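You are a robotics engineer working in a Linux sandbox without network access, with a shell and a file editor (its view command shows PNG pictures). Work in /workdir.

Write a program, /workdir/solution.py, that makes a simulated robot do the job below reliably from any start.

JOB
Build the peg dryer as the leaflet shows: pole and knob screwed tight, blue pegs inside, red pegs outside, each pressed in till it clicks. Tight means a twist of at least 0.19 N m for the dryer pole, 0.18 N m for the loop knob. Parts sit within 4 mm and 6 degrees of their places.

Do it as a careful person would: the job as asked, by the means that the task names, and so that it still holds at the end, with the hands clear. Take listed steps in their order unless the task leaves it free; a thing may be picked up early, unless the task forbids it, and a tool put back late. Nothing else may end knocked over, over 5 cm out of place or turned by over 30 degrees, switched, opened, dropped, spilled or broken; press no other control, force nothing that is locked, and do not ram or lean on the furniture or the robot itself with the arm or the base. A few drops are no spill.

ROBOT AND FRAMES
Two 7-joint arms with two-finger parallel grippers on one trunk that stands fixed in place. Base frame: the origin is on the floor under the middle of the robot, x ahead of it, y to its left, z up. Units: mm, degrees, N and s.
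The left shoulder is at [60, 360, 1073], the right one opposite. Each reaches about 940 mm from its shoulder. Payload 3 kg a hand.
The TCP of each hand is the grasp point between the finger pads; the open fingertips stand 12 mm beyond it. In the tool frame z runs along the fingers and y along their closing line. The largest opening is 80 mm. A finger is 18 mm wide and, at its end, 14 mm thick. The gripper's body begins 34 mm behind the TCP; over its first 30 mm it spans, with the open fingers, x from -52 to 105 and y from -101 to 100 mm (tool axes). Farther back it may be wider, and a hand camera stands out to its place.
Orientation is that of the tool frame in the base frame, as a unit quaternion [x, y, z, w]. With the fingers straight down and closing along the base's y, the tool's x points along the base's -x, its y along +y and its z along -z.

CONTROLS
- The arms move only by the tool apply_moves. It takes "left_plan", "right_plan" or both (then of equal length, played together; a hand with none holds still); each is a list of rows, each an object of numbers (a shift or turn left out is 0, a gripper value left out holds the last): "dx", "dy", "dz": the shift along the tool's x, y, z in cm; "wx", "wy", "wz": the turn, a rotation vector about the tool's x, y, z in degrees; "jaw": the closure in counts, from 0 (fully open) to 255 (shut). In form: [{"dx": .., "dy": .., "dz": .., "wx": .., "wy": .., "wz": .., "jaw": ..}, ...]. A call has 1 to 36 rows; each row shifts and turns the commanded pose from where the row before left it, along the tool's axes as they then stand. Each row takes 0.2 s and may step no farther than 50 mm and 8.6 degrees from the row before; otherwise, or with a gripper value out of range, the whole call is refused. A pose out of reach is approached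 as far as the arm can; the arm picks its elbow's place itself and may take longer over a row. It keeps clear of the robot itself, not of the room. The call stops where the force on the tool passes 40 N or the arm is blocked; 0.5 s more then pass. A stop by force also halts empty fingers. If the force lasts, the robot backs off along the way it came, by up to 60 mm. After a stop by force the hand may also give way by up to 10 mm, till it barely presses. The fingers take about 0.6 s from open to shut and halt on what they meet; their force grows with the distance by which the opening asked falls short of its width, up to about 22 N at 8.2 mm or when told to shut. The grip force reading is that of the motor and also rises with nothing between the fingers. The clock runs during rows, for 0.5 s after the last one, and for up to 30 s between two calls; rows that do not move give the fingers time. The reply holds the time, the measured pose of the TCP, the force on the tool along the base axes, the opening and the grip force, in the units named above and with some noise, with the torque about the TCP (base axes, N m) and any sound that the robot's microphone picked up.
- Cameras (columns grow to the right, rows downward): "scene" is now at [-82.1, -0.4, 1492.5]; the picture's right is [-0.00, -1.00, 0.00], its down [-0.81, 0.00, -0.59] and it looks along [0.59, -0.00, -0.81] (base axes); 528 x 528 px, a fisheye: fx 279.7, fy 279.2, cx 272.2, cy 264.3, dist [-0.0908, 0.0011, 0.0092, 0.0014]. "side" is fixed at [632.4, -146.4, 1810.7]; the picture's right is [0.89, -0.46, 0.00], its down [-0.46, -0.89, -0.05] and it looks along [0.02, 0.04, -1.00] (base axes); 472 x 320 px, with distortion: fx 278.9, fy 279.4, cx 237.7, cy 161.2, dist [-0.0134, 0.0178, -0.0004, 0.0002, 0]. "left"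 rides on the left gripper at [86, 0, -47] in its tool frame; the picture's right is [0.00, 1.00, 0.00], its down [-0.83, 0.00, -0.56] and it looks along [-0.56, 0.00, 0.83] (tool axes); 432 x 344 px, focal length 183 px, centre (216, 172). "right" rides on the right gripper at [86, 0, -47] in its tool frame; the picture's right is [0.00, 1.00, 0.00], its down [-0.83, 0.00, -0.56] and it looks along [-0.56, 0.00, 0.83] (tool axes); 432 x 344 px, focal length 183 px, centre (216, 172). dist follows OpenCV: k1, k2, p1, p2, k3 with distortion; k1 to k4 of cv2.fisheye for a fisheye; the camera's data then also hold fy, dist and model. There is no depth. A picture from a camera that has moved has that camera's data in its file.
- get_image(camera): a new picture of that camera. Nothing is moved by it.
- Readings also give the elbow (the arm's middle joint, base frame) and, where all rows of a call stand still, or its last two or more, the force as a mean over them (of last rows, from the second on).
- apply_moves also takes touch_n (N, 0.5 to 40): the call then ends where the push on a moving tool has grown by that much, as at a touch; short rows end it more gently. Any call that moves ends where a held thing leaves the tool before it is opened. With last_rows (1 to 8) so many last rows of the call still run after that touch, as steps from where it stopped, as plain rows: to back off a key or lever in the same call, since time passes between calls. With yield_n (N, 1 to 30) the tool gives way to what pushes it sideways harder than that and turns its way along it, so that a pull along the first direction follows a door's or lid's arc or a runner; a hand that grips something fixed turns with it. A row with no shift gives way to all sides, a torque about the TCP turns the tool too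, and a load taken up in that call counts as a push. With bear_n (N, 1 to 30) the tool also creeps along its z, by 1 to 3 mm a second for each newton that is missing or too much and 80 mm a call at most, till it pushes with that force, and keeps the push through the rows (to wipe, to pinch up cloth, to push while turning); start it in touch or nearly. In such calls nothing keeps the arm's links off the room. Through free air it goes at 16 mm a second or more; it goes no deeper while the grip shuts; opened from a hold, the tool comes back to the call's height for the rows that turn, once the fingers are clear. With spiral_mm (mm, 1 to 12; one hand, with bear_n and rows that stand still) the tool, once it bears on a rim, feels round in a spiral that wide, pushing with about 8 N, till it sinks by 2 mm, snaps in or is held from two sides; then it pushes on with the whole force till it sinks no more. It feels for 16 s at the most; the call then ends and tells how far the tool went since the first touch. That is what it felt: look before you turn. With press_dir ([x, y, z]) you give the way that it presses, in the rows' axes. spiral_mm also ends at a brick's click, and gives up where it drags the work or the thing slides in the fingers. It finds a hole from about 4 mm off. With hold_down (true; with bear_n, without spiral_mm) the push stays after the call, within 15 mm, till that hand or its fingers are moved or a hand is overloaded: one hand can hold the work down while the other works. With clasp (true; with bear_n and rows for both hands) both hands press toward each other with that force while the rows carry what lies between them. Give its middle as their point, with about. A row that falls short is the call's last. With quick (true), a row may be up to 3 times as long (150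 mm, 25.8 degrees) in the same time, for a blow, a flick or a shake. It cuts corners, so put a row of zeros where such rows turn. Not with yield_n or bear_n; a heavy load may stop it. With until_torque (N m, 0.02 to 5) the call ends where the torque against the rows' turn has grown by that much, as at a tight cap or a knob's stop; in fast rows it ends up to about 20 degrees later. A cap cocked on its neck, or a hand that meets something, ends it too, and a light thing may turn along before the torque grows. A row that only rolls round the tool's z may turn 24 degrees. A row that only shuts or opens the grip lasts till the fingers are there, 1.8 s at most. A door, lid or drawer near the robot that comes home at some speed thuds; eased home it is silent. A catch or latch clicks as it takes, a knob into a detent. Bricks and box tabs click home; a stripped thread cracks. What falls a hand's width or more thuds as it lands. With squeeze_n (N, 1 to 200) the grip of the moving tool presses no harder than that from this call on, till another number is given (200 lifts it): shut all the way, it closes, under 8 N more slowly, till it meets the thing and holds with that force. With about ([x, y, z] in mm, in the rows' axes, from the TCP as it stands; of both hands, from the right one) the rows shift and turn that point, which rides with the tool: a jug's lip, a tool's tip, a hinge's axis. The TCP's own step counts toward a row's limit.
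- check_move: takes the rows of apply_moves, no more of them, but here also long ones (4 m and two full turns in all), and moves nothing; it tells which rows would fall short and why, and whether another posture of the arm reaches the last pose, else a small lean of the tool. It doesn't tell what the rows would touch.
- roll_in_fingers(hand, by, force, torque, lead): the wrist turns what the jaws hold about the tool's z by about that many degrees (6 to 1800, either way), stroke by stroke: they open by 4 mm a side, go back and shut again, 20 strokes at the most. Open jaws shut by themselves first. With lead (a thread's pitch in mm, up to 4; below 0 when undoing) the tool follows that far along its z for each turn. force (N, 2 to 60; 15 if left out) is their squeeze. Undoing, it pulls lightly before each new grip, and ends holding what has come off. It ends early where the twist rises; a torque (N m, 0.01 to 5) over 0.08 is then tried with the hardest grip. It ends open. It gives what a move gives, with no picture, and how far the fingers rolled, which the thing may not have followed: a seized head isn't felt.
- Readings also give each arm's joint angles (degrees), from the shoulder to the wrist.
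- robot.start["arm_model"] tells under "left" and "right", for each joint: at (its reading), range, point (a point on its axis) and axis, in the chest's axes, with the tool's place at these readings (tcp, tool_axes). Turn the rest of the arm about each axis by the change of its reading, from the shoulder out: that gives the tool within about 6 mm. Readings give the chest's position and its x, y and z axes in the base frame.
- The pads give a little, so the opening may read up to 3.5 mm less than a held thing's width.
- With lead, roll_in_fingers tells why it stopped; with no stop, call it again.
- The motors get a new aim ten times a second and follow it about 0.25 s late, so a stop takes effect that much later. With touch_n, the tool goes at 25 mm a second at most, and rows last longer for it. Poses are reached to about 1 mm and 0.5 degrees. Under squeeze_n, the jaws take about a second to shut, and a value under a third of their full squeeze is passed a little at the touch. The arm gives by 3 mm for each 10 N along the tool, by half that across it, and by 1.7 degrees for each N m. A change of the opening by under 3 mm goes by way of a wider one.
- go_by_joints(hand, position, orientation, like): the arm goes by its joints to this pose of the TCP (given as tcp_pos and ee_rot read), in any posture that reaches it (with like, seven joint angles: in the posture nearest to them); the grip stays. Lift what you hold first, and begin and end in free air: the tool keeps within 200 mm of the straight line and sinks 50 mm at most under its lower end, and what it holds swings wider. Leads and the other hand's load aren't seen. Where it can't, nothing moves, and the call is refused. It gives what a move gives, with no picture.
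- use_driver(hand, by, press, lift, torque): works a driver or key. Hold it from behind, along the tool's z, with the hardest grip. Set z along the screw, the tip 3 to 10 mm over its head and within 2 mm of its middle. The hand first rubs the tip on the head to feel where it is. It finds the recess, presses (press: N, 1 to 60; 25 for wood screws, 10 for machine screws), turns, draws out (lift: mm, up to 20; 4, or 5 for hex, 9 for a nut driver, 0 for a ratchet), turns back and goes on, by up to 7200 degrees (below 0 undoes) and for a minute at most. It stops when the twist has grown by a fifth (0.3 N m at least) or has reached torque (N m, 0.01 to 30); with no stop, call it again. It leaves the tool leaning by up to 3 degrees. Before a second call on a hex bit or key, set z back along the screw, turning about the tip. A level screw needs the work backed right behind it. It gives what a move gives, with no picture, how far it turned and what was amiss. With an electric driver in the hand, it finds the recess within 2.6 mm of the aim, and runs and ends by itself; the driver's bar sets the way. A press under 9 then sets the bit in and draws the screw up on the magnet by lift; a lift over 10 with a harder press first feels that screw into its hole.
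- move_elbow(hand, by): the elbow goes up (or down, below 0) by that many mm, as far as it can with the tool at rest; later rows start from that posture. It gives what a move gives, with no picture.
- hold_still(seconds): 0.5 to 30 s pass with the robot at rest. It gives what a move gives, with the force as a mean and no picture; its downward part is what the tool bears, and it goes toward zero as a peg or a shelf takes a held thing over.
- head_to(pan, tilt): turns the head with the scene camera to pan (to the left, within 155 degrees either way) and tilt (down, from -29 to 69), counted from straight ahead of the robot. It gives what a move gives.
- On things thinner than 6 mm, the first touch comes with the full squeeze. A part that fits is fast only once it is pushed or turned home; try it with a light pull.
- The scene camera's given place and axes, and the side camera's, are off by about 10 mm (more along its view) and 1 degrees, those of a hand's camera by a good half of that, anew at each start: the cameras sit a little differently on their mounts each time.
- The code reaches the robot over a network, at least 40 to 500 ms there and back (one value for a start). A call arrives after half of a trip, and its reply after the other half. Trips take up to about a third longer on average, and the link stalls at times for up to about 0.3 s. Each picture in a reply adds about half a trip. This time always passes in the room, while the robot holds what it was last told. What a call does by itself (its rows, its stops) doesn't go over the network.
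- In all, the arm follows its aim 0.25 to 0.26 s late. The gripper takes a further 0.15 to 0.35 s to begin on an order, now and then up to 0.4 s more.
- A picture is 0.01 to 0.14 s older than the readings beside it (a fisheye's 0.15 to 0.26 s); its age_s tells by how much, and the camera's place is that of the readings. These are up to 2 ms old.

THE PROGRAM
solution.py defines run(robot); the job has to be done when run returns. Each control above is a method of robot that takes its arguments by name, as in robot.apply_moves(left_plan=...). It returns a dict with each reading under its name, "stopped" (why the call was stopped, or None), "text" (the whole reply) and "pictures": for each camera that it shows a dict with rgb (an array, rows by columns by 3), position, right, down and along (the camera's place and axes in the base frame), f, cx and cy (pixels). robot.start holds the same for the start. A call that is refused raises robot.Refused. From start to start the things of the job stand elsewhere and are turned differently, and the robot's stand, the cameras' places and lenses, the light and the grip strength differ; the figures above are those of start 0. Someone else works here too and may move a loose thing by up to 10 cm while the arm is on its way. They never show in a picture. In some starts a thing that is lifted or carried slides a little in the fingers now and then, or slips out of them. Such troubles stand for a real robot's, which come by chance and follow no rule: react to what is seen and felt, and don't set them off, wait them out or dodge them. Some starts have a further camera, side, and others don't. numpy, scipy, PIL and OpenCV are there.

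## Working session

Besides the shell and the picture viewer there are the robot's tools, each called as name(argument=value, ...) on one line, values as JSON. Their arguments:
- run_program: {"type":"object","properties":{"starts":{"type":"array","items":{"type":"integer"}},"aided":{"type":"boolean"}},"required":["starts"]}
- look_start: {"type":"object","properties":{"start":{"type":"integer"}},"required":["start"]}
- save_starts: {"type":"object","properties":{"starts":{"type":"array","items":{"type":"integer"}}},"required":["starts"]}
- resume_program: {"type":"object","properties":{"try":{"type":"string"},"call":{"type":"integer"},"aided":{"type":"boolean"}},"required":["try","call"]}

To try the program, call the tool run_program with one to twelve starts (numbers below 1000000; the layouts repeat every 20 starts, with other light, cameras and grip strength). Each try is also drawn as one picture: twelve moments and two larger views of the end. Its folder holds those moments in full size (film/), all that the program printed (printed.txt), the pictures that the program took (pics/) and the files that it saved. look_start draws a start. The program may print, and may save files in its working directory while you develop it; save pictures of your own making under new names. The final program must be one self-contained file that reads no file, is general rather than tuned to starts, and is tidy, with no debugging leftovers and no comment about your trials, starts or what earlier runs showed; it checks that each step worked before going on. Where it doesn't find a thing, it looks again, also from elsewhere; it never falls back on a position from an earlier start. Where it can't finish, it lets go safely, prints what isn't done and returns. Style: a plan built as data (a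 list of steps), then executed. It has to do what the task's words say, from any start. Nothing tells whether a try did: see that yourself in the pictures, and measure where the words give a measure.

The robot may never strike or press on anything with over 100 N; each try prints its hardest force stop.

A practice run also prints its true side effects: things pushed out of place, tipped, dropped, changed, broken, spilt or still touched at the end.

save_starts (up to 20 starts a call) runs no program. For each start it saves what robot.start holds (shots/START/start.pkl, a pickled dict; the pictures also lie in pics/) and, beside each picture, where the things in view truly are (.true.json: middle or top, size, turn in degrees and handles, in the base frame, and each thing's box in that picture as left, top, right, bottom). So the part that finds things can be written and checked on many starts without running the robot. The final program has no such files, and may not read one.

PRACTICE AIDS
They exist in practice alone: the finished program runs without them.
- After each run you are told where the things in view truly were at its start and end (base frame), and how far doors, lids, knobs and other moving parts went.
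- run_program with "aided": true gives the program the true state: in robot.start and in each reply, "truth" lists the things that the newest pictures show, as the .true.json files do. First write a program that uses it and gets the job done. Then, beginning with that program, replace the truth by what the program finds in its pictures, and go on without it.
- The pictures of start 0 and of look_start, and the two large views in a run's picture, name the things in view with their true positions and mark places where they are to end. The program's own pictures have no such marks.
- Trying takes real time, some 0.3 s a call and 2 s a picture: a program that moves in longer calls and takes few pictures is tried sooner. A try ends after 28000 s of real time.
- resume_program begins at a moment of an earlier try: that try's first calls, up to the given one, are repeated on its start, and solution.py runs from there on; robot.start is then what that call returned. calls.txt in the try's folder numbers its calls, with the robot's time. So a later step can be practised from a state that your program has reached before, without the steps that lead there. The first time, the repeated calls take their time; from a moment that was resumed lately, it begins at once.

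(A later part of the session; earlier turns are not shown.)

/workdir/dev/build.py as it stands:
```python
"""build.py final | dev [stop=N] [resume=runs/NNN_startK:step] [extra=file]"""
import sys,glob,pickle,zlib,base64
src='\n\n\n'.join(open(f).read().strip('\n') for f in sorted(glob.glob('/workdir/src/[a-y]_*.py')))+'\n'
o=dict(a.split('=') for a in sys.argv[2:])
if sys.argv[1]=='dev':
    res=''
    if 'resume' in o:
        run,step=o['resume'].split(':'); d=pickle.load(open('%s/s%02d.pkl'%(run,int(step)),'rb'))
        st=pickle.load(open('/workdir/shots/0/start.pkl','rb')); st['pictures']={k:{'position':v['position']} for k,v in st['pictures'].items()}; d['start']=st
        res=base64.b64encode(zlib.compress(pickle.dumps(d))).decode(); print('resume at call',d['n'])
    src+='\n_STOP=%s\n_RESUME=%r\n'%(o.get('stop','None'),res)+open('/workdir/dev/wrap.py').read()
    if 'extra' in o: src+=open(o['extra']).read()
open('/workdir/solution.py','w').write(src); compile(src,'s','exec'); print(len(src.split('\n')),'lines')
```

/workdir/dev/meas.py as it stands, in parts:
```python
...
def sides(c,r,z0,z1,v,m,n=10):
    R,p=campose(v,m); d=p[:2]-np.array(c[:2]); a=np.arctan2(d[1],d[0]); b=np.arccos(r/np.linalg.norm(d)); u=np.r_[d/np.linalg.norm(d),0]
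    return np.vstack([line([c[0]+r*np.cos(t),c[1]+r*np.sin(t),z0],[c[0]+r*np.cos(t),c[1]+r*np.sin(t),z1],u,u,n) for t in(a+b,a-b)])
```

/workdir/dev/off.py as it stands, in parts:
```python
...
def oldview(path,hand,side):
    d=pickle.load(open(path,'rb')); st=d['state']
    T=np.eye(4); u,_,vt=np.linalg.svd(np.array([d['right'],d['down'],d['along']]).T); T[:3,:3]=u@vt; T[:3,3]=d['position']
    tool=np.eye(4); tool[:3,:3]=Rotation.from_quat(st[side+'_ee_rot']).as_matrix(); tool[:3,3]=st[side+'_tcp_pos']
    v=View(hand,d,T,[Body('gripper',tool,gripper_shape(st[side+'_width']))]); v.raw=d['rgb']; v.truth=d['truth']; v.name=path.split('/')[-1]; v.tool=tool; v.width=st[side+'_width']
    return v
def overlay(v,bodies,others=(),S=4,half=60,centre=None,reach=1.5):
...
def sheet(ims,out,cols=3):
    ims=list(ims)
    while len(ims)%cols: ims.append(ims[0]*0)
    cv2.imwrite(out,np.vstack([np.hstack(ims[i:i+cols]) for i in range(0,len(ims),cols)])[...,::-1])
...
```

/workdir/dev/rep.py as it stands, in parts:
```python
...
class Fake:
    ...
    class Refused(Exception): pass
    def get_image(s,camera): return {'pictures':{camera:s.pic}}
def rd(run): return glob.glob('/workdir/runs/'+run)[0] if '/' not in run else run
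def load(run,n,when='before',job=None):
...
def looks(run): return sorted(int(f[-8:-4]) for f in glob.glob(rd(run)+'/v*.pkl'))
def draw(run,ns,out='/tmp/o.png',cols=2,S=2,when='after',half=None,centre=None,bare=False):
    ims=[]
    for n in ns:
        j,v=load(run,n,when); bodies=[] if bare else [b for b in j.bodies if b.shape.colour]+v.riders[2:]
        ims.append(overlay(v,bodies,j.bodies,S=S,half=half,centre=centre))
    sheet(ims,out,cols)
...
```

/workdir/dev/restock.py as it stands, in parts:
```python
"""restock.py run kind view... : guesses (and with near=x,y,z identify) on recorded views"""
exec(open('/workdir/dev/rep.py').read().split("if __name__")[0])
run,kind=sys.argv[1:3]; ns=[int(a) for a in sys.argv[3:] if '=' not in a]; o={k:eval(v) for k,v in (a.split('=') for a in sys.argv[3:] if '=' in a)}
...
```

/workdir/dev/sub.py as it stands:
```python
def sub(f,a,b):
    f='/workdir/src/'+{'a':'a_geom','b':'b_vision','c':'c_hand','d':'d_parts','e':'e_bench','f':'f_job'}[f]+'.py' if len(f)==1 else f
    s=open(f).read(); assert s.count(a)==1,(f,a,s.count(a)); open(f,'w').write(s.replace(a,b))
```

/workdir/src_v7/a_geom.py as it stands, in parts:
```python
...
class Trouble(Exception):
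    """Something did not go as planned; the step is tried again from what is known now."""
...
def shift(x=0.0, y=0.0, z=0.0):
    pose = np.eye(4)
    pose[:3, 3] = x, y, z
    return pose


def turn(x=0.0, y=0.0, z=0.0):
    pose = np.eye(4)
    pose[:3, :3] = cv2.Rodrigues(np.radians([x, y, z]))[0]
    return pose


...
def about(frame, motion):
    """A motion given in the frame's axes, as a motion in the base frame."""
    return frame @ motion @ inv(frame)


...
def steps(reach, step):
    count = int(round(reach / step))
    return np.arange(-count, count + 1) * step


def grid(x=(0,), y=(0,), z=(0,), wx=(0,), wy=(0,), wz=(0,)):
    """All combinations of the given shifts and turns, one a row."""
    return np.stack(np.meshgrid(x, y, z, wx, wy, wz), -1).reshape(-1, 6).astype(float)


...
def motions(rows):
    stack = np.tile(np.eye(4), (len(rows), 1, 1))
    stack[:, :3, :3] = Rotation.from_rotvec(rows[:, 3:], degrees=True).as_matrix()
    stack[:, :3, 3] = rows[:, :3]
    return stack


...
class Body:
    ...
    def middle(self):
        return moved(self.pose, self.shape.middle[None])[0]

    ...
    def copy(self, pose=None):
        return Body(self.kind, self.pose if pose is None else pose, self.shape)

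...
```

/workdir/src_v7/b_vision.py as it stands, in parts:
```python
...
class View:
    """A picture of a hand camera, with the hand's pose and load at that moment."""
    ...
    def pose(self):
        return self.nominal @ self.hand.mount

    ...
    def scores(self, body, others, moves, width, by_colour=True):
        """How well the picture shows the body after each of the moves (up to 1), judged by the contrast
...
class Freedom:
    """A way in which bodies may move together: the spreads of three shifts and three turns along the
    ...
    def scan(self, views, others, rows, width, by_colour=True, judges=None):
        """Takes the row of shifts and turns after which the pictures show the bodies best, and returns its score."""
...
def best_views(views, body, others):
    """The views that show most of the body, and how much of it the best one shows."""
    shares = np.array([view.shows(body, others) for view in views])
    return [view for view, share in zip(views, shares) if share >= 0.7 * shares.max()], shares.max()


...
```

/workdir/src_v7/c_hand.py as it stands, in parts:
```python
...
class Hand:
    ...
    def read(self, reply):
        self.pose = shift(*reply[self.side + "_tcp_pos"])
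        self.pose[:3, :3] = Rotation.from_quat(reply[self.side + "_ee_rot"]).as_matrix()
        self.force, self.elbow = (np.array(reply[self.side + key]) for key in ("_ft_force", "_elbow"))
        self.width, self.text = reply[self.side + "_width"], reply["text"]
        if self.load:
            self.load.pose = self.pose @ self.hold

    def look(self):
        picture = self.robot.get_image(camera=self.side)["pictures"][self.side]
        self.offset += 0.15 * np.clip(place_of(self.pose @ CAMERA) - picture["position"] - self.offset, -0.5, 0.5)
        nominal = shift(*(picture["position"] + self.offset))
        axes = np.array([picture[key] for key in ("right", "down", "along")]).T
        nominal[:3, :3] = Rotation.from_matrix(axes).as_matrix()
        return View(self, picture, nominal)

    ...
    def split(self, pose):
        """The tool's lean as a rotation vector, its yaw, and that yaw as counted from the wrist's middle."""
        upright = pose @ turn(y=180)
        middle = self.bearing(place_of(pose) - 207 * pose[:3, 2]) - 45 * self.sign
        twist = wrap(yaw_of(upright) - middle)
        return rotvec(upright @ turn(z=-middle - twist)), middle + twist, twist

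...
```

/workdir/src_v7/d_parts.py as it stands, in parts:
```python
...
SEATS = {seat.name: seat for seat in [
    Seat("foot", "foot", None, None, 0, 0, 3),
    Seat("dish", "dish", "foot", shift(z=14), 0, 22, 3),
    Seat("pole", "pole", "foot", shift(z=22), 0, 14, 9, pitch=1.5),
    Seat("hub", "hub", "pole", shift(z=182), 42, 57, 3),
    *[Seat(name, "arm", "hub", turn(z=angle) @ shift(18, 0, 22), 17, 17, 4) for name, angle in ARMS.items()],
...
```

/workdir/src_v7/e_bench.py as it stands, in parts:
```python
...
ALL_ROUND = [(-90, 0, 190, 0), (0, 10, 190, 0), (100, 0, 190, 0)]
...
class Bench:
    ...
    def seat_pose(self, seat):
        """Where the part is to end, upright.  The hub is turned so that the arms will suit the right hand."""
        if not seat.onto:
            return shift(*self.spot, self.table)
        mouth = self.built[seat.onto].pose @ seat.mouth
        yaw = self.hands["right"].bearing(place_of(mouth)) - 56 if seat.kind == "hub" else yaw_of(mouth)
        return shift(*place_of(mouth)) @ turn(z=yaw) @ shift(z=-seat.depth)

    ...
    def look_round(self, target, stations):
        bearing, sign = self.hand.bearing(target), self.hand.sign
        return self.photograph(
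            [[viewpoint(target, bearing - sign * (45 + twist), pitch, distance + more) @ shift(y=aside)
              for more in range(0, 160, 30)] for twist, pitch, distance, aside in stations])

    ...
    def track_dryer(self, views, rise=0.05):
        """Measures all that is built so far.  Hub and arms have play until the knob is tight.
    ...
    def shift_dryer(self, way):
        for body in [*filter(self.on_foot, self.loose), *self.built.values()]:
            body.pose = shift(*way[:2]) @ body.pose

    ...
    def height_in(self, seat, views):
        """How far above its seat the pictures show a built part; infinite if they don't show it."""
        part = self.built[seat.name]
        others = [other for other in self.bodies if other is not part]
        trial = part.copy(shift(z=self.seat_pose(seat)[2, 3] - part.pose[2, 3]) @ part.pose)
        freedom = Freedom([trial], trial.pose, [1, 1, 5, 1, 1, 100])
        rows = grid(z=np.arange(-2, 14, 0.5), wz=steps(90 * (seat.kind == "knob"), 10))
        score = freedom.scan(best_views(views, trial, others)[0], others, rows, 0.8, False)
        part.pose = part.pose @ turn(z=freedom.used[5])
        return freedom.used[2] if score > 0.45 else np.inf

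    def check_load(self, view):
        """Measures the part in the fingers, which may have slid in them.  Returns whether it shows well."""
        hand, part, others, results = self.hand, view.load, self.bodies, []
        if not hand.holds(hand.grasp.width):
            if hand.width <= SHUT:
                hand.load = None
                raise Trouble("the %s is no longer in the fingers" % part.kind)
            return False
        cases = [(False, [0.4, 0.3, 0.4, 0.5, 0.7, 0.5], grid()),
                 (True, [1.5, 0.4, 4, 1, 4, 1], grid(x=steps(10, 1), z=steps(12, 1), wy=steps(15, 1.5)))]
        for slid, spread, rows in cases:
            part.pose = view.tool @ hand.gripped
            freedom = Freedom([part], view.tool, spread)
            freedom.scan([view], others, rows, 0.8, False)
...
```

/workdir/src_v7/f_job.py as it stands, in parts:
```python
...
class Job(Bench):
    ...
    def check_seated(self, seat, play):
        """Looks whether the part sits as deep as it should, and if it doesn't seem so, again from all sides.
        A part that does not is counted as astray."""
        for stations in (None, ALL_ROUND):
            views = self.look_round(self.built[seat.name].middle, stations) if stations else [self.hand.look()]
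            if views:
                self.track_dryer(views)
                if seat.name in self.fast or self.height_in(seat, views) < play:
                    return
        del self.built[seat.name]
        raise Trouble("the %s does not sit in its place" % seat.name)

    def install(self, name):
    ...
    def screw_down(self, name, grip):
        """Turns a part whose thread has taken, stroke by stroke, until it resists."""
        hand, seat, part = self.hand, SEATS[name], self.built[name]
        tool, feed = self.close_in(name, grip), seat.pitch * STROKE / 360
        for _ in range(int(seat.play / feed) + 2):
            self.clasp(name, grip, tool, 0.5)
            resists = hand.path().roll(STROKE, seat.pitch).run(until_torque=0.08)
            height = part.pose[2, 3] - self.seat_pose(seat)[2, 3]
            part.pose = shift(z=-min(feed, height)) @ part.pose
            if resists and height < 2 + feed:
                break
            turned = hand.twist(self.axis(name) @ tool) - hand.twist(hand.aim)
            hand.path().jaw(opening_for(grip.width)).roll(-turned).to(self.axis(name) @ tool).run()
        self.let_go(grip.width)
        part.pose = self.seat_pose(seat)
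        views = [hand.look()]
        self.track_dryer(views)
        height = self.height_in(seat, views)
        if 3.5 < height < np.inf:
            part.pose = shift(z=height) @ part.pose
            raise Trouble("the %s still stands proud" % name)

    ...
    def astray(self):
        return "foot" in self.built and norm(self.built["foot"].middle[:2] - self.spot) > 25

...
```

run_program(starts=[107], aided=true)

```text
start 107: the program ran to its end; ended at 626 s after 256 calls; force stops 0; side effects: none; picture: runs/029_start107/film.png
truly, at the start (base frame, mm): weighted foot middle [757.0, -28.0, 767.0], turned -90.0 degrees; drip dish middle [818.0, -253.0, 758.0], turned -90.0 degrees; square hub middle [626.0, 136.0, 760.0], turned -90.0 degrees; lock disc middle [626.0, 231.0, 753.0], turned -90.0 degrees; dryer arm middle [712.0, 252.0, 766.0], turned -90.0 degrees; dryer arm middle [764.0, 252.0, 766.0], turned -90.0 degrees; dryer arm middle [816.0, 252.0, 766.0], turned -90.0 degrees; dryer arm middle [868.0, 253.0, 766.0], turned -90.0 degrees; dryer pole middle [829.0, -403.0, 855.0], turned -90.0 degrees; loop knob middle [625.0, 321.0, 770.0], turned -90.0 degrees; fork peg middle [622.0, -361.0, 790.0], turned -90.0 degrees; fork peg middle [667.0, -361.0, 790.0], turned -90.0 degrees; fork peg middle [621.0, -271.0, 790.0], turned -90.0 degrees; fork peg middle [666.0, -226.0, 790.0], turned -90.0 degrees; fork peg middle [621.0, -316.0, 790.0], turned -90.0 degrees; fork peg middle [666.0, -316.0, 790.0], turned -90.0 degrees
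truly, at the end (base frame, mm): weighted foot middle [661.0, -34.0, 767.0], turned -92.0 degrees; drip dish middle [661.0, -33.0, 772.0], turned -90.0 degrees; square hub middle [661.0, -34.0, 922.0], turned -118.0 degrees; lock disc middle [662.0, -34.0, 950.0], turned -96.0 degrees; dryer arm middle [726.0, -69.0, 931.0], turned -28.0 degrees; dryer arm middle [596.0, 0.0, 931.0], turned 152.0 degrees; dryer arm middle [696.0, 30.0, 931.0], turned 62.0 degrees; dryer arm middle [626.0, -99.0, 931.0], turned -118.0 degrees; dryer pole middle [661.0, -34.0, 870.0], turned -57.0 degrees; loop knob middle [661.0, -34.0, 975.0], turned 35.0 degrees; fork peg middle [622.0, -361.0, 790.0], turned -90.0 degrees; fork peg middle [667.0, -361.0, 790.0], turned -90.0 degrees; fork peg middle [621.0, -271.0, 790.0], turned -90.0 degrees; fork peg middle [666.0, -226.0, 790.0], turned -90.0 degrees; fork peg middle [621.0, -316.0, 790.0], turned -90.0 degrees; fork peg middle [666.0, -316.0, 790.0], turned -90.0 degrees
.4] T [-0.02, 0.02, 0.0] w 46.5 q7 90 sw -15 
  #244 look left
    dryer 0.2s table 748.73 {'foot': 1.0, 'dish': 0.89, 'pole': 0.0, 'hub': 0.77, 'arm': 1.0, 'disc': 0.82} ft[661.6 -34. ] pe[661.4 -33.6] hb[661.4 -34.3 911.5 -27.8   0.7] (est-true [-0.6  0.4 -0.4] tilt 0) YAWS foot -92.0 hub -118.0 pole -57.0 knob 63.0
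  #245 t597 L3 [661.6, -33.8, 972.4] yaw 65 tilt 0.1 F [0.9, -0.1, -0.2] T [0.01, 0.02, -0.03] w 29.4 q7 90 sw -15 
  #246 t601 L15 [661.3, -33.9, 971.3] yaw 140 tilt 0.1 F [0.1, 0.5, 3.2] T [0.0, 0.05, -0.02] w 29.3 q7 -178 sw 17 
  #247 t605 L17 [661.2, -33.8, 971.0] yaw 65 tilt 0.2 F [0.7, 0.5, -0.2] T [-0.03, -0.01, -0.04] w 46.3 q7 90 sw -17 
  #248 look left
    dryer 0.3s table 748.72 {'foot': 1.0, 'dish': 0.86, 'pole': 0.0, 'hub': 0.79, 'arm': 0.98, 'disc': 0.73} ft[661.4 -33.9] pe[661.1 -33.6] hb[661.  -34.3 911.5 -28.2   0.5] (est-true [-0.9  0.4 -0.5] tilt 0) YAWS foot -92.0 hub -118.0 pole -57.0 knob 138.0
  #249 t608 L3 [661.2, -33.7, 971.0] yaw 65 tilt 0.1 F [0.5, -3.0, -0.6] T [-0.01, 0.0, 0.0] w 28.5 q7 90 sw -17 
  #250 t612 L15 [661.3, -33.7, 970.1] yaw 140 tilt 0.1 F [3.6, -1.8, 0.5] T [-0.03, 0.03, -0.05] w 28.5 q7 -179 sw 17 
  #251 t617 L17 [661.1, -33.0, 970.1] yaw 65 tilt 0.4 F [0.3, 0.4, 0.2] T [-0.01, -0.02, 0.02] w 46.7 q7 90 sw -15 
  #252 look left
    dryer 0.2s table 748.71 {'foot': 0.99, 'dish': 0.89, 'pole': 0.0, 'hub': 0.72, 'arm': 1.0, 'disc': 0.8} ft[661.2 -33.9] pe[661.  -33.7] hb[660.9 -34.4 911.5 -27.9   0.4] (est-true [ 0.   0.3 -0.5] tilt 0) YAWS foot -92.0 hub -118.0 pole -57.0 knob -147.0
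  #253 t620 L3 [661.5, -33.1, 970.1] yaw 65 tilt 0.2 F [2.9, -1.6, 1.0] T [0.03, -0.17, -0.02] w 28.7 q7 90 sw -14 
  #254 t623 L15 TOUCH [660.9, -34.3, 969.4] yaw -112 tilt 0.1 F [0.4, -2.8, 0.3] T [-0.01, 0.03, 0.09] w 28.7 q7 -77 sw 4 >> stopped in row 11 (left hand): the torque grew by the amount asked; the commanded pose is now the measured one
  #255 t626 L8 [660.6, -34.0, 1030.0] yaw -113 tilt 0.1 F [0.7, -1.1, 0.5] T [0.02, 0.0, 0.0] w 45.6 q7 -77 sw 4 
  #256 look left
    dryer 0.3s table 748.71 {'foot': 1.0, 'dish': 0.77, 'pole': 0.88, 'hub': 0.8, 'arm': 1.0, 'disc': 0.91} ft[661.7 -33.5] pe[661.5 -33.6] hb[661.3 -34.3 911.4 -27.9   0.3] (est-true [ 0.5  0.4 -0.5] tilt 0) YAWS foot -92.0 hub -118.0 pole -57.0 knob 35.0
    seated knob 0.0 score 0.78 [ 0.  0.  0.  0.  0. 40.] (est-true [0.2 1.1 0.3] tilt 0)
done: screw the knob down
== STEP 18 tighten the knob (call 256, t 626, cpu 75)
== END t 626 cpu 75
```

```bash
cd /workdir && cat dev/off.py | head -60 && cat > dev/e14.py <<'E'
exec(open('/workdir/dev/rep.py').read())
import json
from PIL import Image
run='runs/028_start107'
calls=[l.split() for l in open(run+'/calls.txt')]
gets=[int(c[0]) for c in calls if c[-1]=='get_image']
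pics=[p for p in sorted(glob.glob(run+'/pics/*.png')) if not p.split('/')[-1].startswith('000')]
m=dict(zip(gets,pics))
def view(j,n,width):
    d=json.load(open(m[n].replace('.png','.json'))); d={k:np.array(v) if isinstance(v,list) else v for k,v in d.items()}
    d['rgb']=np.array(Image.open(m[n]).convert('RGB')); h=j.hands['left']; h.width=width
    nom=shift(*(d['position']+h.offset)); nom[:3,:3]=Rotation.from_matrix(np.array([d[k] for k in('right','down','along')]).T).as_matrix()
    v=View(h,d,nom); v.raw=d['rgb']; v.name=str(n); v.truth=None; return v
ims=[]
for ns,w in (([241],46),([271],80),([294],80),([318],80),([244,246,248],80),([273,275,277],80)):
    j,_=load('029_start107',256,'after'); j.shift_dryer(np.array([655-661,-27+34,0]))
    vs=[view(j,n,w) for n in ns]
    for _ in range(3): j.track_dryer(vs)
    seat=SEATS['knob']; part=j.built['knob']; others=[b for b in j.bodies if b is not part]
    base=shift(z=j.seat_pose(seat)[2,3]-part.pose[2,3])@part.pose
    zs=np.arange(-2,14,1.0); ws=steps(90,10)
    print(ns,'pole',j.built['pole'].middle.round(1),'knob',part.middle.round(1))
    for bc in (False,True):
        sc=np.mean([v.scores(part.copy(base),others,about(base,motions(grid(z=zs,wz=ws))),0.8,bc) for v in vs],0).reshape(len(zs),len(ws))
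        print('   colour' if bc else '   plain ',sc.max(1).round(2))
    print('   height',j.height_in(seat,vs))
    ims.append(overlay(vs[0],[part,j.built['disc']],j.bodies,S=4,half=50,centre=part.middle))
sheet(ims,'/tmp/o.png',3)
E
python3 dev/e14.py
```

```text
"""offline helpers"""
import sys,pickle,time,glob
src=''.join(open(f).read() for f in sorted(glob.glob('/workdir/src/[a-y]_*.py')))
exec(compile(src,'src','exec'))
np.set_printoptions(precision=2,suppress=True,linewidth=200)
class Dummy:
    def __init__(s): s.mount=np.eye(4)
def oldview(path,hand,side):
    d=pickle.load(open(path,'rb')); st=d['state']
    T=np.eye(4); u,_,vt=np.linalg.svd(np.array([d['right'],d['down'],d['along']]).T); T[:3,:3]=u@vt; T[:3,3]=d['position']
    tool=np.eye(4); tool[:3,:3]=Rotation.from_quat(st[side+'_ee_rot']).as_matrix(); tool[:3,3]=st[side+'_tcp_pos']
    v=View(hand,d,T,[Body('gripper',tool,gripper_shape(st[side+'_width']))]); v.raw=d['rgb']; v.truth=d['truth']; v.name=path.split('/')[-1]; v.tool=tool; v.width=st[side+'_width']
    return v
def overlay(v,bodies,others=(),S=4,half=60,centre=None,reach=1.5):
    ss=[s for s in (v.sight(b,list(others)+list(bodies),reach) for b in bodies) if s]
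    raw=getattr(v,'raw',None); raw=v.rgb.astype(np.uint8) if raw is None else raw
    if half is None: im=raw; o=np.zeros(2)
    else:
        uv=np.vstack([v.project(moved(s.body.pose,s.points)) for s in ss]) if ss else np.array([[216,172.]])
        c=np.round((uv.max(0)+uv.min(0))/2 if centre is None else centre)
        im=cv2.getRectSubPix(raw,(2*half+1,2*half+1),(float(c[0]),float(c[1]))); o=c-half
    im=cv2.resize(im,None,fx=S,fy=S,interpolation=cv2.INTER_CUBIC)
    for s in ss:
        uv=v.project(moved(s.body.pose,s.points)); e=misses(s)
        for q,m,w in zip((uv-o+.5)*S-.5,e,s.weights):
            cv2.circle(im,(int(round(q[0]*16)),int(round(q[1]*16))),int(16*(1.0 if S>2.5 else .6)),(0,255,0) if w>.1 and abs(m)<.5 else (255,255,0) if w>.1 else (255,0,255),-1,cv2.LINE_AA,4)
    im=np.ascontiguousarray(im[::-1,::-1]); cv2.putText(im,getattr(v,'name',''),(5,15),0,.5,(255,255,0),1)
    return im
def sheet(ims,out,cols=3):
    ims=list(ims)
    while len(ims)%cols: ims.append(ims[0]*0)
    cv2.imwrite(out,np.vstack([np.hstack(ims[i:i+cols]) for i in range(0,len(ims),cols)])[...,::-1])
def show(T): return np.r_[place_of(T),rotvec(T)]
def ring_stats(views,body,others=(),reach=1.5):
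    """mean radial residual (mm) per ring/flank of a round body"""
    acc={}
    for v in views:
        s=v.sight(body,others,reach)
        if not s: continue
        P=s.points; r=np.hypot(P[:,0],P[:,1]); e=misses(s); W=moved(body.pose,P)
        er=(P*[1,1,0]/r[:,None])@body.pose[:3,:3].T
        dr=((v.project(W+er*.1)-v.project(W))*s.normals).sum(1)*10; dz=((v.project(W+body.pose[:3,2]*.1)-v.project(W))*s.normals).sum(1)*10
        zs={z for so in body.shape.solids if hasattr(so,'z') for z in so.z}
        for p,rr,a,b,c,w in zip(P,r,dr,dz,e,s.weights):
            acc.setdefault((round(rr,1),round(p[2],1) if round(p[2],3) in zs else -1),[]).append((a,b,c,w))
    for k in sorted(acc):
        A=np.array(acc[k]); w=A[:,3].copy()
        if w.sum()<4: continue
        x=np.zeros(2)
        for _ in range(5):
            ww=w/(1+((A[:,2]+A[:,:2]@x)/.4)**2); x=-np.linalg.solve((A[:,:2].T*ww)@A[:,:2]+np.eye(2)*.05,(A[:,:2].T*ww)@A[:,2])
        print('  r %5.1f z %5.1f n %4d w %.2f  dr %5.2f dz %5.2f  mad %.2f'%(*k,len(A),w.mean(),*x,np.median(np.abs(A[:,2]+A[:,:2]@x)[w>.1])))
[241] pole [655.6 -27.  869.5] knob [656.5 -25.1 975.3]
   plain  [0.64 0.65 0.69 0.72 0.76 0.79 0.79 0.75 0.7  0.69 0.69 0.67 0.67 0.66 0.65 0.63]
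   colour [0.53 0.57 0.63 0.7  0.79 0.81 0.79 0.79 0.76 0.66 0.55 0.47 0.41 0.38 0.38 0.39]
   height 3.0Traceback (most recent call last):
  File "/workdir/dev/e14.py", line 27, in <module>
    ims.append(overlay(vs[0],[part,j.built['disc']],j.bodies,S=4,half=50,centre=part.middle))
               ~~~~~~~^^^^^^^^^^^^^^^^^^^^^^^^^^^^^^^^^^^^^^^^^^^^^^^^^^^^^^^^^^^^^^^^^^^^^^
  File "<string>", line 25, in overlay
ValueError: operands could not be broadcast together with shapes (99,2) (3,) 
```

```bash
cd /workdir && sed -i 's/centre=part.middle))/centre=vs[0].project(part.middle[None])[0]))/' dev/e14.py && sed -i 's/    for _ in range(3): j.track_dryer(vs)/    for _ in range(3): j.track_dryer(vs)\n    j.built["knob"].pose=j.seat_pose(SEATS["knob"]); j.track_dryer(vs)/' dev/e14.py && python3 dev/e14.py
```

```text
[241] pole [655.6 -27.  869.5] knob [655.6 -27.  975.3]
   plain  [0.67 0.67 0.67 0.66 0.64 0.68 0.69 0.69 0.66 0.63 0.61 0.61 0.61 0.59 0.57 0.53]
   colour [0.55 0.61 0.6  0.58 0.57 0.56 0.49 0.45 0.47 0.45 0.45 0.43 0.37 0.29 0.24 0.24]
   height 4.5
[271] pole [655.2 -27.4 869.5] knob [655.3 -27.4 975.3]
   plain  [0.72 0.73 0.74 0.73 0.69 0.7  0.72 0.7  0.67 0.65 0.64 0.63 0.65 0.64 0.63 0.63]
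   colour [0.51 0.57 0.64 0.67 0.65 0.63 0.63 0.62 0.56 0.54 0.55 0.54 0.53 0.53 0.47 0.51]
   height 0.0
[294] pole [655.1 -27.1 869.5] knob [655.3 -26.9 975.3]
   plain  [0.67 0.68 0.69 0.69 0.65 0.65 0.67 0.67 0.66 0.64 0.6  0.61 0.6  0.62 0.58 0.59]
   colour [0.55 0.58 0.63 0.64 0.64 0.62 0.64 0.61 0.56 0.55 0.53 0.54 0.54 0.49 0.42 0.43]
   height 0.5
[318] pole [655.7 -28.1 869.6] knob [655.8 -27.2 975.4]
   plain  [0.62 0.63 0.62 0.61 0.61 0.62 0.61 0.61 0.58 0.56 0.53 0.5  0.52 0.51 0.54 0.53]
   colour [0.52 0.58 0.64 0.63 0.58 0.57 0.55 0.53 0.5  0.39 0.33 0.29 0.22 0.21 0.21 0.25]
   height -0.5
[244, 246, 248] pole [655.7 -27.  869.4] knob [655.7 -27.  975.2]
   plain  [0.65 0.68 0.69 0.68 0.64 0.62 0.63 0.6  0.6  0.61 0.59 0.59 0.57 0.56 0.56 0.57]
   colour [0.38 0.41 0.41 0.4  0.39 0.36 0.31 0.25 0.23 0.24 0.24 0.23 0.24 0.25 0.25 0.23]
   height 0.0
[273, 275, 277] pole [655.6 -27.1 869.4] knob [655.7 -27.1 975.2]
   plain  [0.64 0.65 0.66 0.64 0.62 0.61 0.61 0.6  0.59 0.57 0.56 0.55 0.55 0.55 0.54 0.54]
   colour [0.37 0.44 0.48 0.47 0.46 0.41 0.34 0.3  0.26 0.25 0.23 0.21 0.2  0.18 0.17 0.18]
   height 0.0
```

View /tmp/o.png

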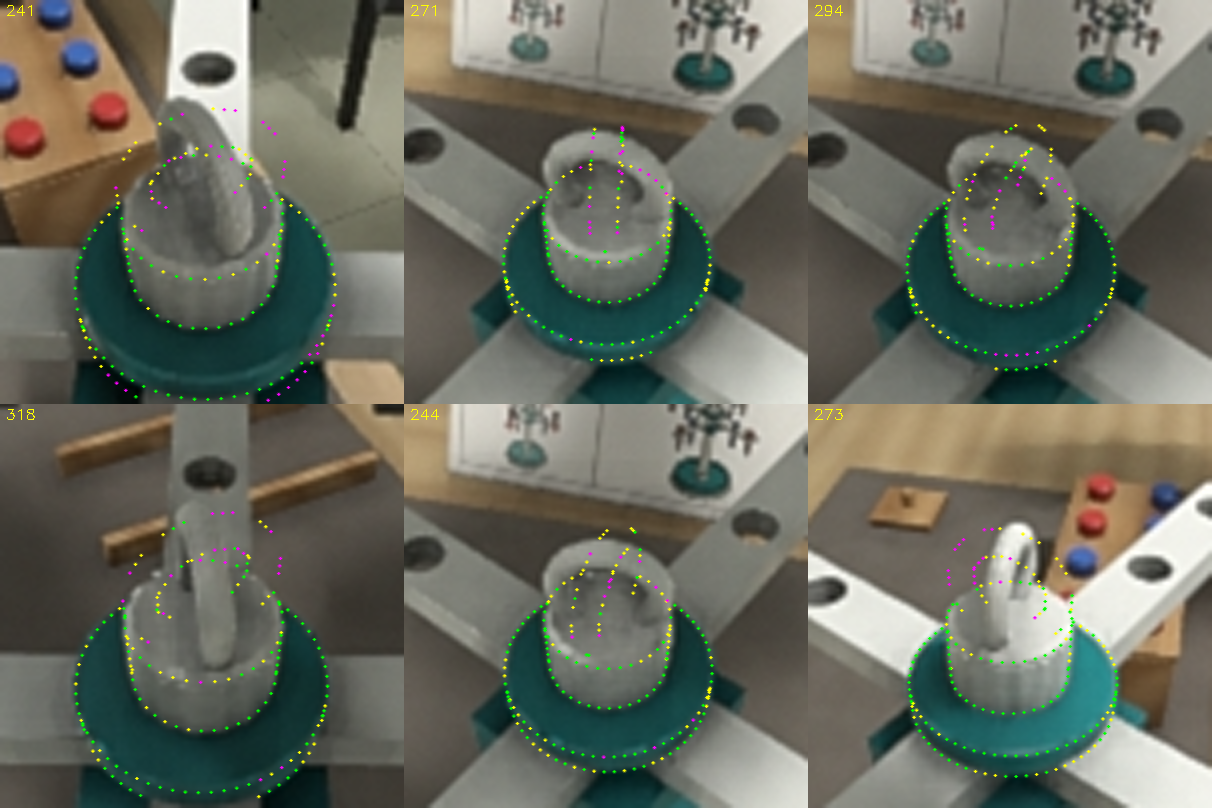

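```bash
cd /workdir && cat > dev/e15.py <<'E'
exec(open('/workdir/dev/rep.py').read())
import re
out=[]
for f in sorted(glob.glob('runs/02[2-9]_*/printed.txt')):
    run=f.split('/')[1]; last=None
    for l in open(f):
        m=re.match(r'  #(\d+) look',l)
        if m: last=int(m.group(1))
        m=re.match(r'    seated (knob|pole) (\S+)',l)
        if m:
            try: j,v=load(run,last,'before')
            except Exception as e: continue
            name=m.group(1)
            if name not in j.built or not v.truth: continue
            t=[t for t in v.truth if t['name']=={'knob':'loop knob','pole':'dryer pole'}[name]]
            if not t: continue
            j.track_dryer([v])
            h=j.height_in(SEATS[name],[v]); true=t[0]['centre'][2]-{'knob':975,'pole':870}[name]
            out.append((name,true,h))
            if abs(h-true)>1.5: print(run,last,name,'true %.1f'%true,'now',h,'then',m.group(2))
for name in('knob','pole'):
    e=np.array([h-t for n,t,h in out if n==name]); print(name,len(e),'inf',np.isinf(e).sum(),'mean %.2f sd %.2f max %.2f'%(e[np.isfinite(e)].mean(),e[np.isfinite(e)].std(),np.abs(e[np.isfinite(e)]).max()))
E
echo BEFORE; python3 dev/e15.py
python3 - <<'E'
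exec(open('/workdir/dev/sub.py').read())
sub('e','''        part = self.built[seat.name]
        others = [other for other in self.bodies if other is not part]
        trial = part.copy(shift(z=self.seat_pose(seat)[2, 3] - part.pose[2, 3]) @ part.pose)
        freedom = Freedom([trial], trial.pose, [1, 1, 5, 1, 1, 100])
        rows = grid(z=np.arange(-2, 14, 0.5), wz=steps(90 * (seat.kind == "knob"), 10))
        score = freedom.scan(best_views(views, trial, others)[0], others, rows, 0.8, False)
        part.pose = part.pose @ turn(z=freedom.used[5])
        return freedom.used[2] if score > 0.45 else np.inf
''','''        part = self.built[seat.name]
        others, results = [other for other in self.bodies if other is not part], []
        seated = shift(z=self.seat_pose(seat)[2, 3] - part.pose[2, 3]) @ part.pose
        views, rows = best_views(views, part.copy(seated), others)[0], grid(z=np.arange(-2, 14, 0.5))
        for angle in range(0, 180, 10) if seat.kind == "knob" else [0]:
            freedom = Freedom([part.copy(seated @ turn(z=angle))], seated, [1, 1, 5, 1, 1, 1])
            results.append((freedom.scan(views, others, rows, 0.8, False), freedom.used[2], angle))
        score, height, angle = max(results)
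        part.pose = part.pose @ turn(z=angle)
        return height if score > 0.45 else np.inf

    def measure_height(self, seat, play):
        """How far above its seat a built part is.  Unless it shows within the play, it is looked at from all sides."""
        for stations in (None, ALL_ROUND):
            views = self.look_round(self.built[seat.name].middle, stations) if stations else [self.hand.look()]
            if views:
                self.track_dryer(views)
                height = 0 if seat.name in self.fast else self.height_in(seat, views)
                if height < play:
                    break
        return height
''')
sub('f','''        """Looks whether the part sits as deep as it should, and if it doesn't seem so, again from all sides.
        A part that does not is counted as astray."""
        for stations in (None, ALL_ROUND):
            views = self.look_round(self.built[seat.name].middle, stations) if stations else [self.hand.look()]
            if views:
                self.track_dryer(views)
                if seat.name in self.fast or self.height_in(seat, views) < play:
                    return
        del self.built[seat.name]
        raise Trouble("the %s does not sit in its place" % seat.name)
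''','''        """Looks whether the part sits as deep as it should.  One that does not is counted as astray."""
        if self.measure_height(seat, play) >= play:
            del self.built[seat.name]
            raise Trouble("the %s does not sit in its place" % seat.name)
''')
sub('f','''        views = [hand.look()]
        self.track_dryer(views)
        height = self.height_in(seat, views)
        if 3.5 < height < np.inf:
''','''        height = self.measure_height(seat, 4)
        if 4 <= height < np.inf:
''')
E
echo AFTER; python3 dev/e15.py; python3 dev/e14.py | grep -v 'plain\|colour'
```

```text
BEFORE
023_start13 142 pole true 3.0 now 1.0 then 1.0
024_start19 72 pole true 3.0 now 1.0 then 1.5
025_start20 206 knob true 7.0 now 4.5 then 4.5
025_start21 229 knob true 7.0 now 4.0 then 3.0
025_start21 262 knob true 0.0 now -2.0 then -0.5
025_start24 230 knob true 7.0 now 5.0 then 5.0
025_start24 263 knob true 0.0 now 3.5 then 3.5
025_start26 208 knob true 7.0 now 4.0 then 4.0
029_start107 223 knob true 7.0 now 5.0 then 5.0
knob 28 inf 0 mean -0.52 sd 1.33 max 3.50
pole 46 inf 0 mean -0.13 sd 0.87 max 2.00
AFTER
023_start13 142 pole true 3.0 now 1.0 then 1.0
024_start19 72 pole true 3.0 now 1.0 then 1.5
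025_start21 229 knob true 7.0 now 2.5 then 3.0
025_start21 262 knob true 0.0 now -2.0 then -0.5
025_start24 230 knob true 7.0 now 5.0 then 5.0
025_start26 208 knob true 7.0 now 4.0 then 4.0
025_start27 204 knob true 7.0 now 3.5 then 4.5
knob 28 inf 0 mean -0.52 sd 1.45 max 4.50
pole 46 inf 0 mean -0.13 sd 0.87 max 2.00
[241] pole [655.6 -27.  869.5] knob [655.6 -27.  975.3]
   height 0.5
[271] pole [655.2 -27.4 869.5] knob [655.3 -27.4 975.3]
   height 0.5
[294] pole [655.1 -27.1 869.5] knob [655.3 -26.9 975.3]
   height 0.0
[318] pole [655.7 -28.1 869.6] knob [655.8 -27.2 975.4]
   height -1.0
[244, 246, 248] pole [655.7 -27.  869.4] knob [655.7 -27.  975.2]
   height 0.0
[273, 275, 277] pole [655.6 -27.1 869.4] knob [655.7 -27.1 975.2]
   height -0.5
```

View /tmp/o.png

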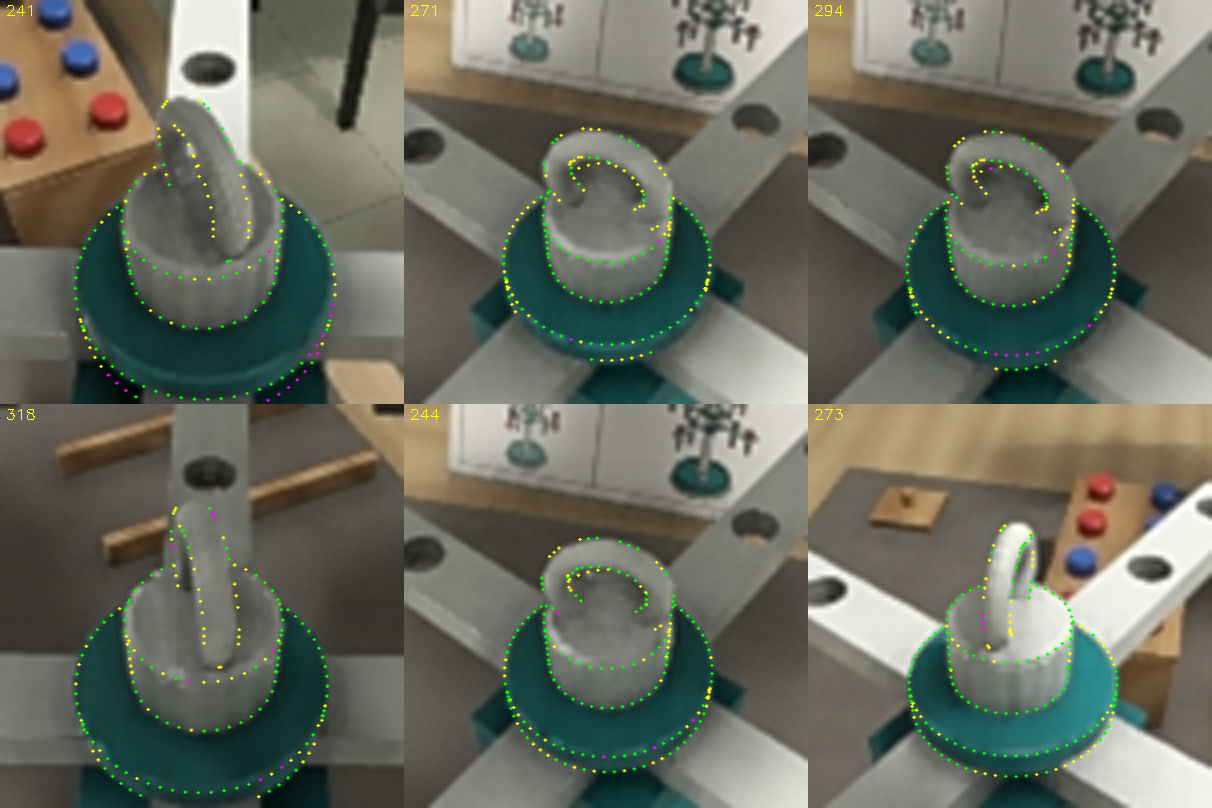

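```bash
cd /workdir && python3 dev/build.py final && awk 'length>120' solution.py | wc -l && diff dev/final_v7.py solution.py | head -80
```

```text
2021 lines
0
1454,1460c1454,1473
<         others = [other for other in self.bodies if other is not part]
<         trial = part.copy(shift(z=self.seat_pose(seat)[2, 3] - part.pose[2, 3]) @ part.pose)
<         freedom = Freedom([trial], trial.pose, [1, 1, 5, 1, 1, 100])
<         rows = grid(z=np.arange(-2, 14, 0.5), wz=steps(90 * (seat.kind == "knob"), 10))
<         score = freedom.scan(best_views(views, trial, others)[0], others, rows, 0.8, False)
<         part.pose = part.pose @ turn(z=freedom.used[5])
<         return freedom.used[2] if score > 0.45 else np.inf
---
>         others, results = [other for other in self.bodies if other is not part], []
>         seated = shift(z=self.seat_pose(seat)[2, 3] - part.pose[2, 3]) @ part.pose
>         views, rows = best_views(views, part.copy(seated), others)[0], grid(z=np.arange(-2, 14, 0.5))
>         for angle in range(0, 180, 10) if seat.kind == "knob" else [0]:
>             freedom = Freedom([part.copy(seated @ turn(z=angle))], seated, [1, 1, 5, 1, 1, 1])
>             results.append((freedom.scan(views, others, rows, 0.8, False), freedom.used[2], angle))
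>         score, height, angle = max(results)
>         part.pose = part.pose @ turn(z=angle)
>         return height if score > 0.45 else np.inf
> 
>     def measure_height(self, seat, play):
>         """How far above its seat a built part is.  Unless it shows within the play, it is looked at from all sides."""
>         for stations in (None, ALL_ROUND):
>             views = self.look_round(self.built[seat.name].middle, stations) if stations else [self.hand.look()]
>             if views:
>                 self.track_dryer(views)
>                 height = 0 if seat.name in self.fast else self.height_in(seat, views)
>                 if height < play:
>                     break
>         return height
1808,1817c1821,1824
<         """Looks whether the part sits as deep as it should, and if it doesn't seem so, again from all sides.
<         A part that does not is counted as astray."""
<         for stations in (None, ALL_ROUND):
<             views = self.look_round(self.built[seat.name].middle, stations) if stations else [self.hand.look()]
<             if views:
<                 self.track_dryer(views)
<                 if seat.name in self.fast or self.height_in(seat, views) < play:
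<                     return
<         del self.built[seat.name]
<         raise Trouble("the %s does not sit in its place" % seat.name)
---
>         """Looks whether the part sits as deep as it should.  One that does not is counted as astray."""
>         if self.measure_height(seat, play) >= play:
>             del self.built[seat.name]
>             raise Trouble("the %s does not sit in its place" % seat.name)
1886,1889c1893,1894
<         views = [hand.look()]
<         self.track_dryer(views)
<         height = self.height_in(seat, views)
<         if 3.5 < height < np.inf:
---
>         height = self.measure_height(seat, 4)
>         if 4 <= height < np.inf:
```

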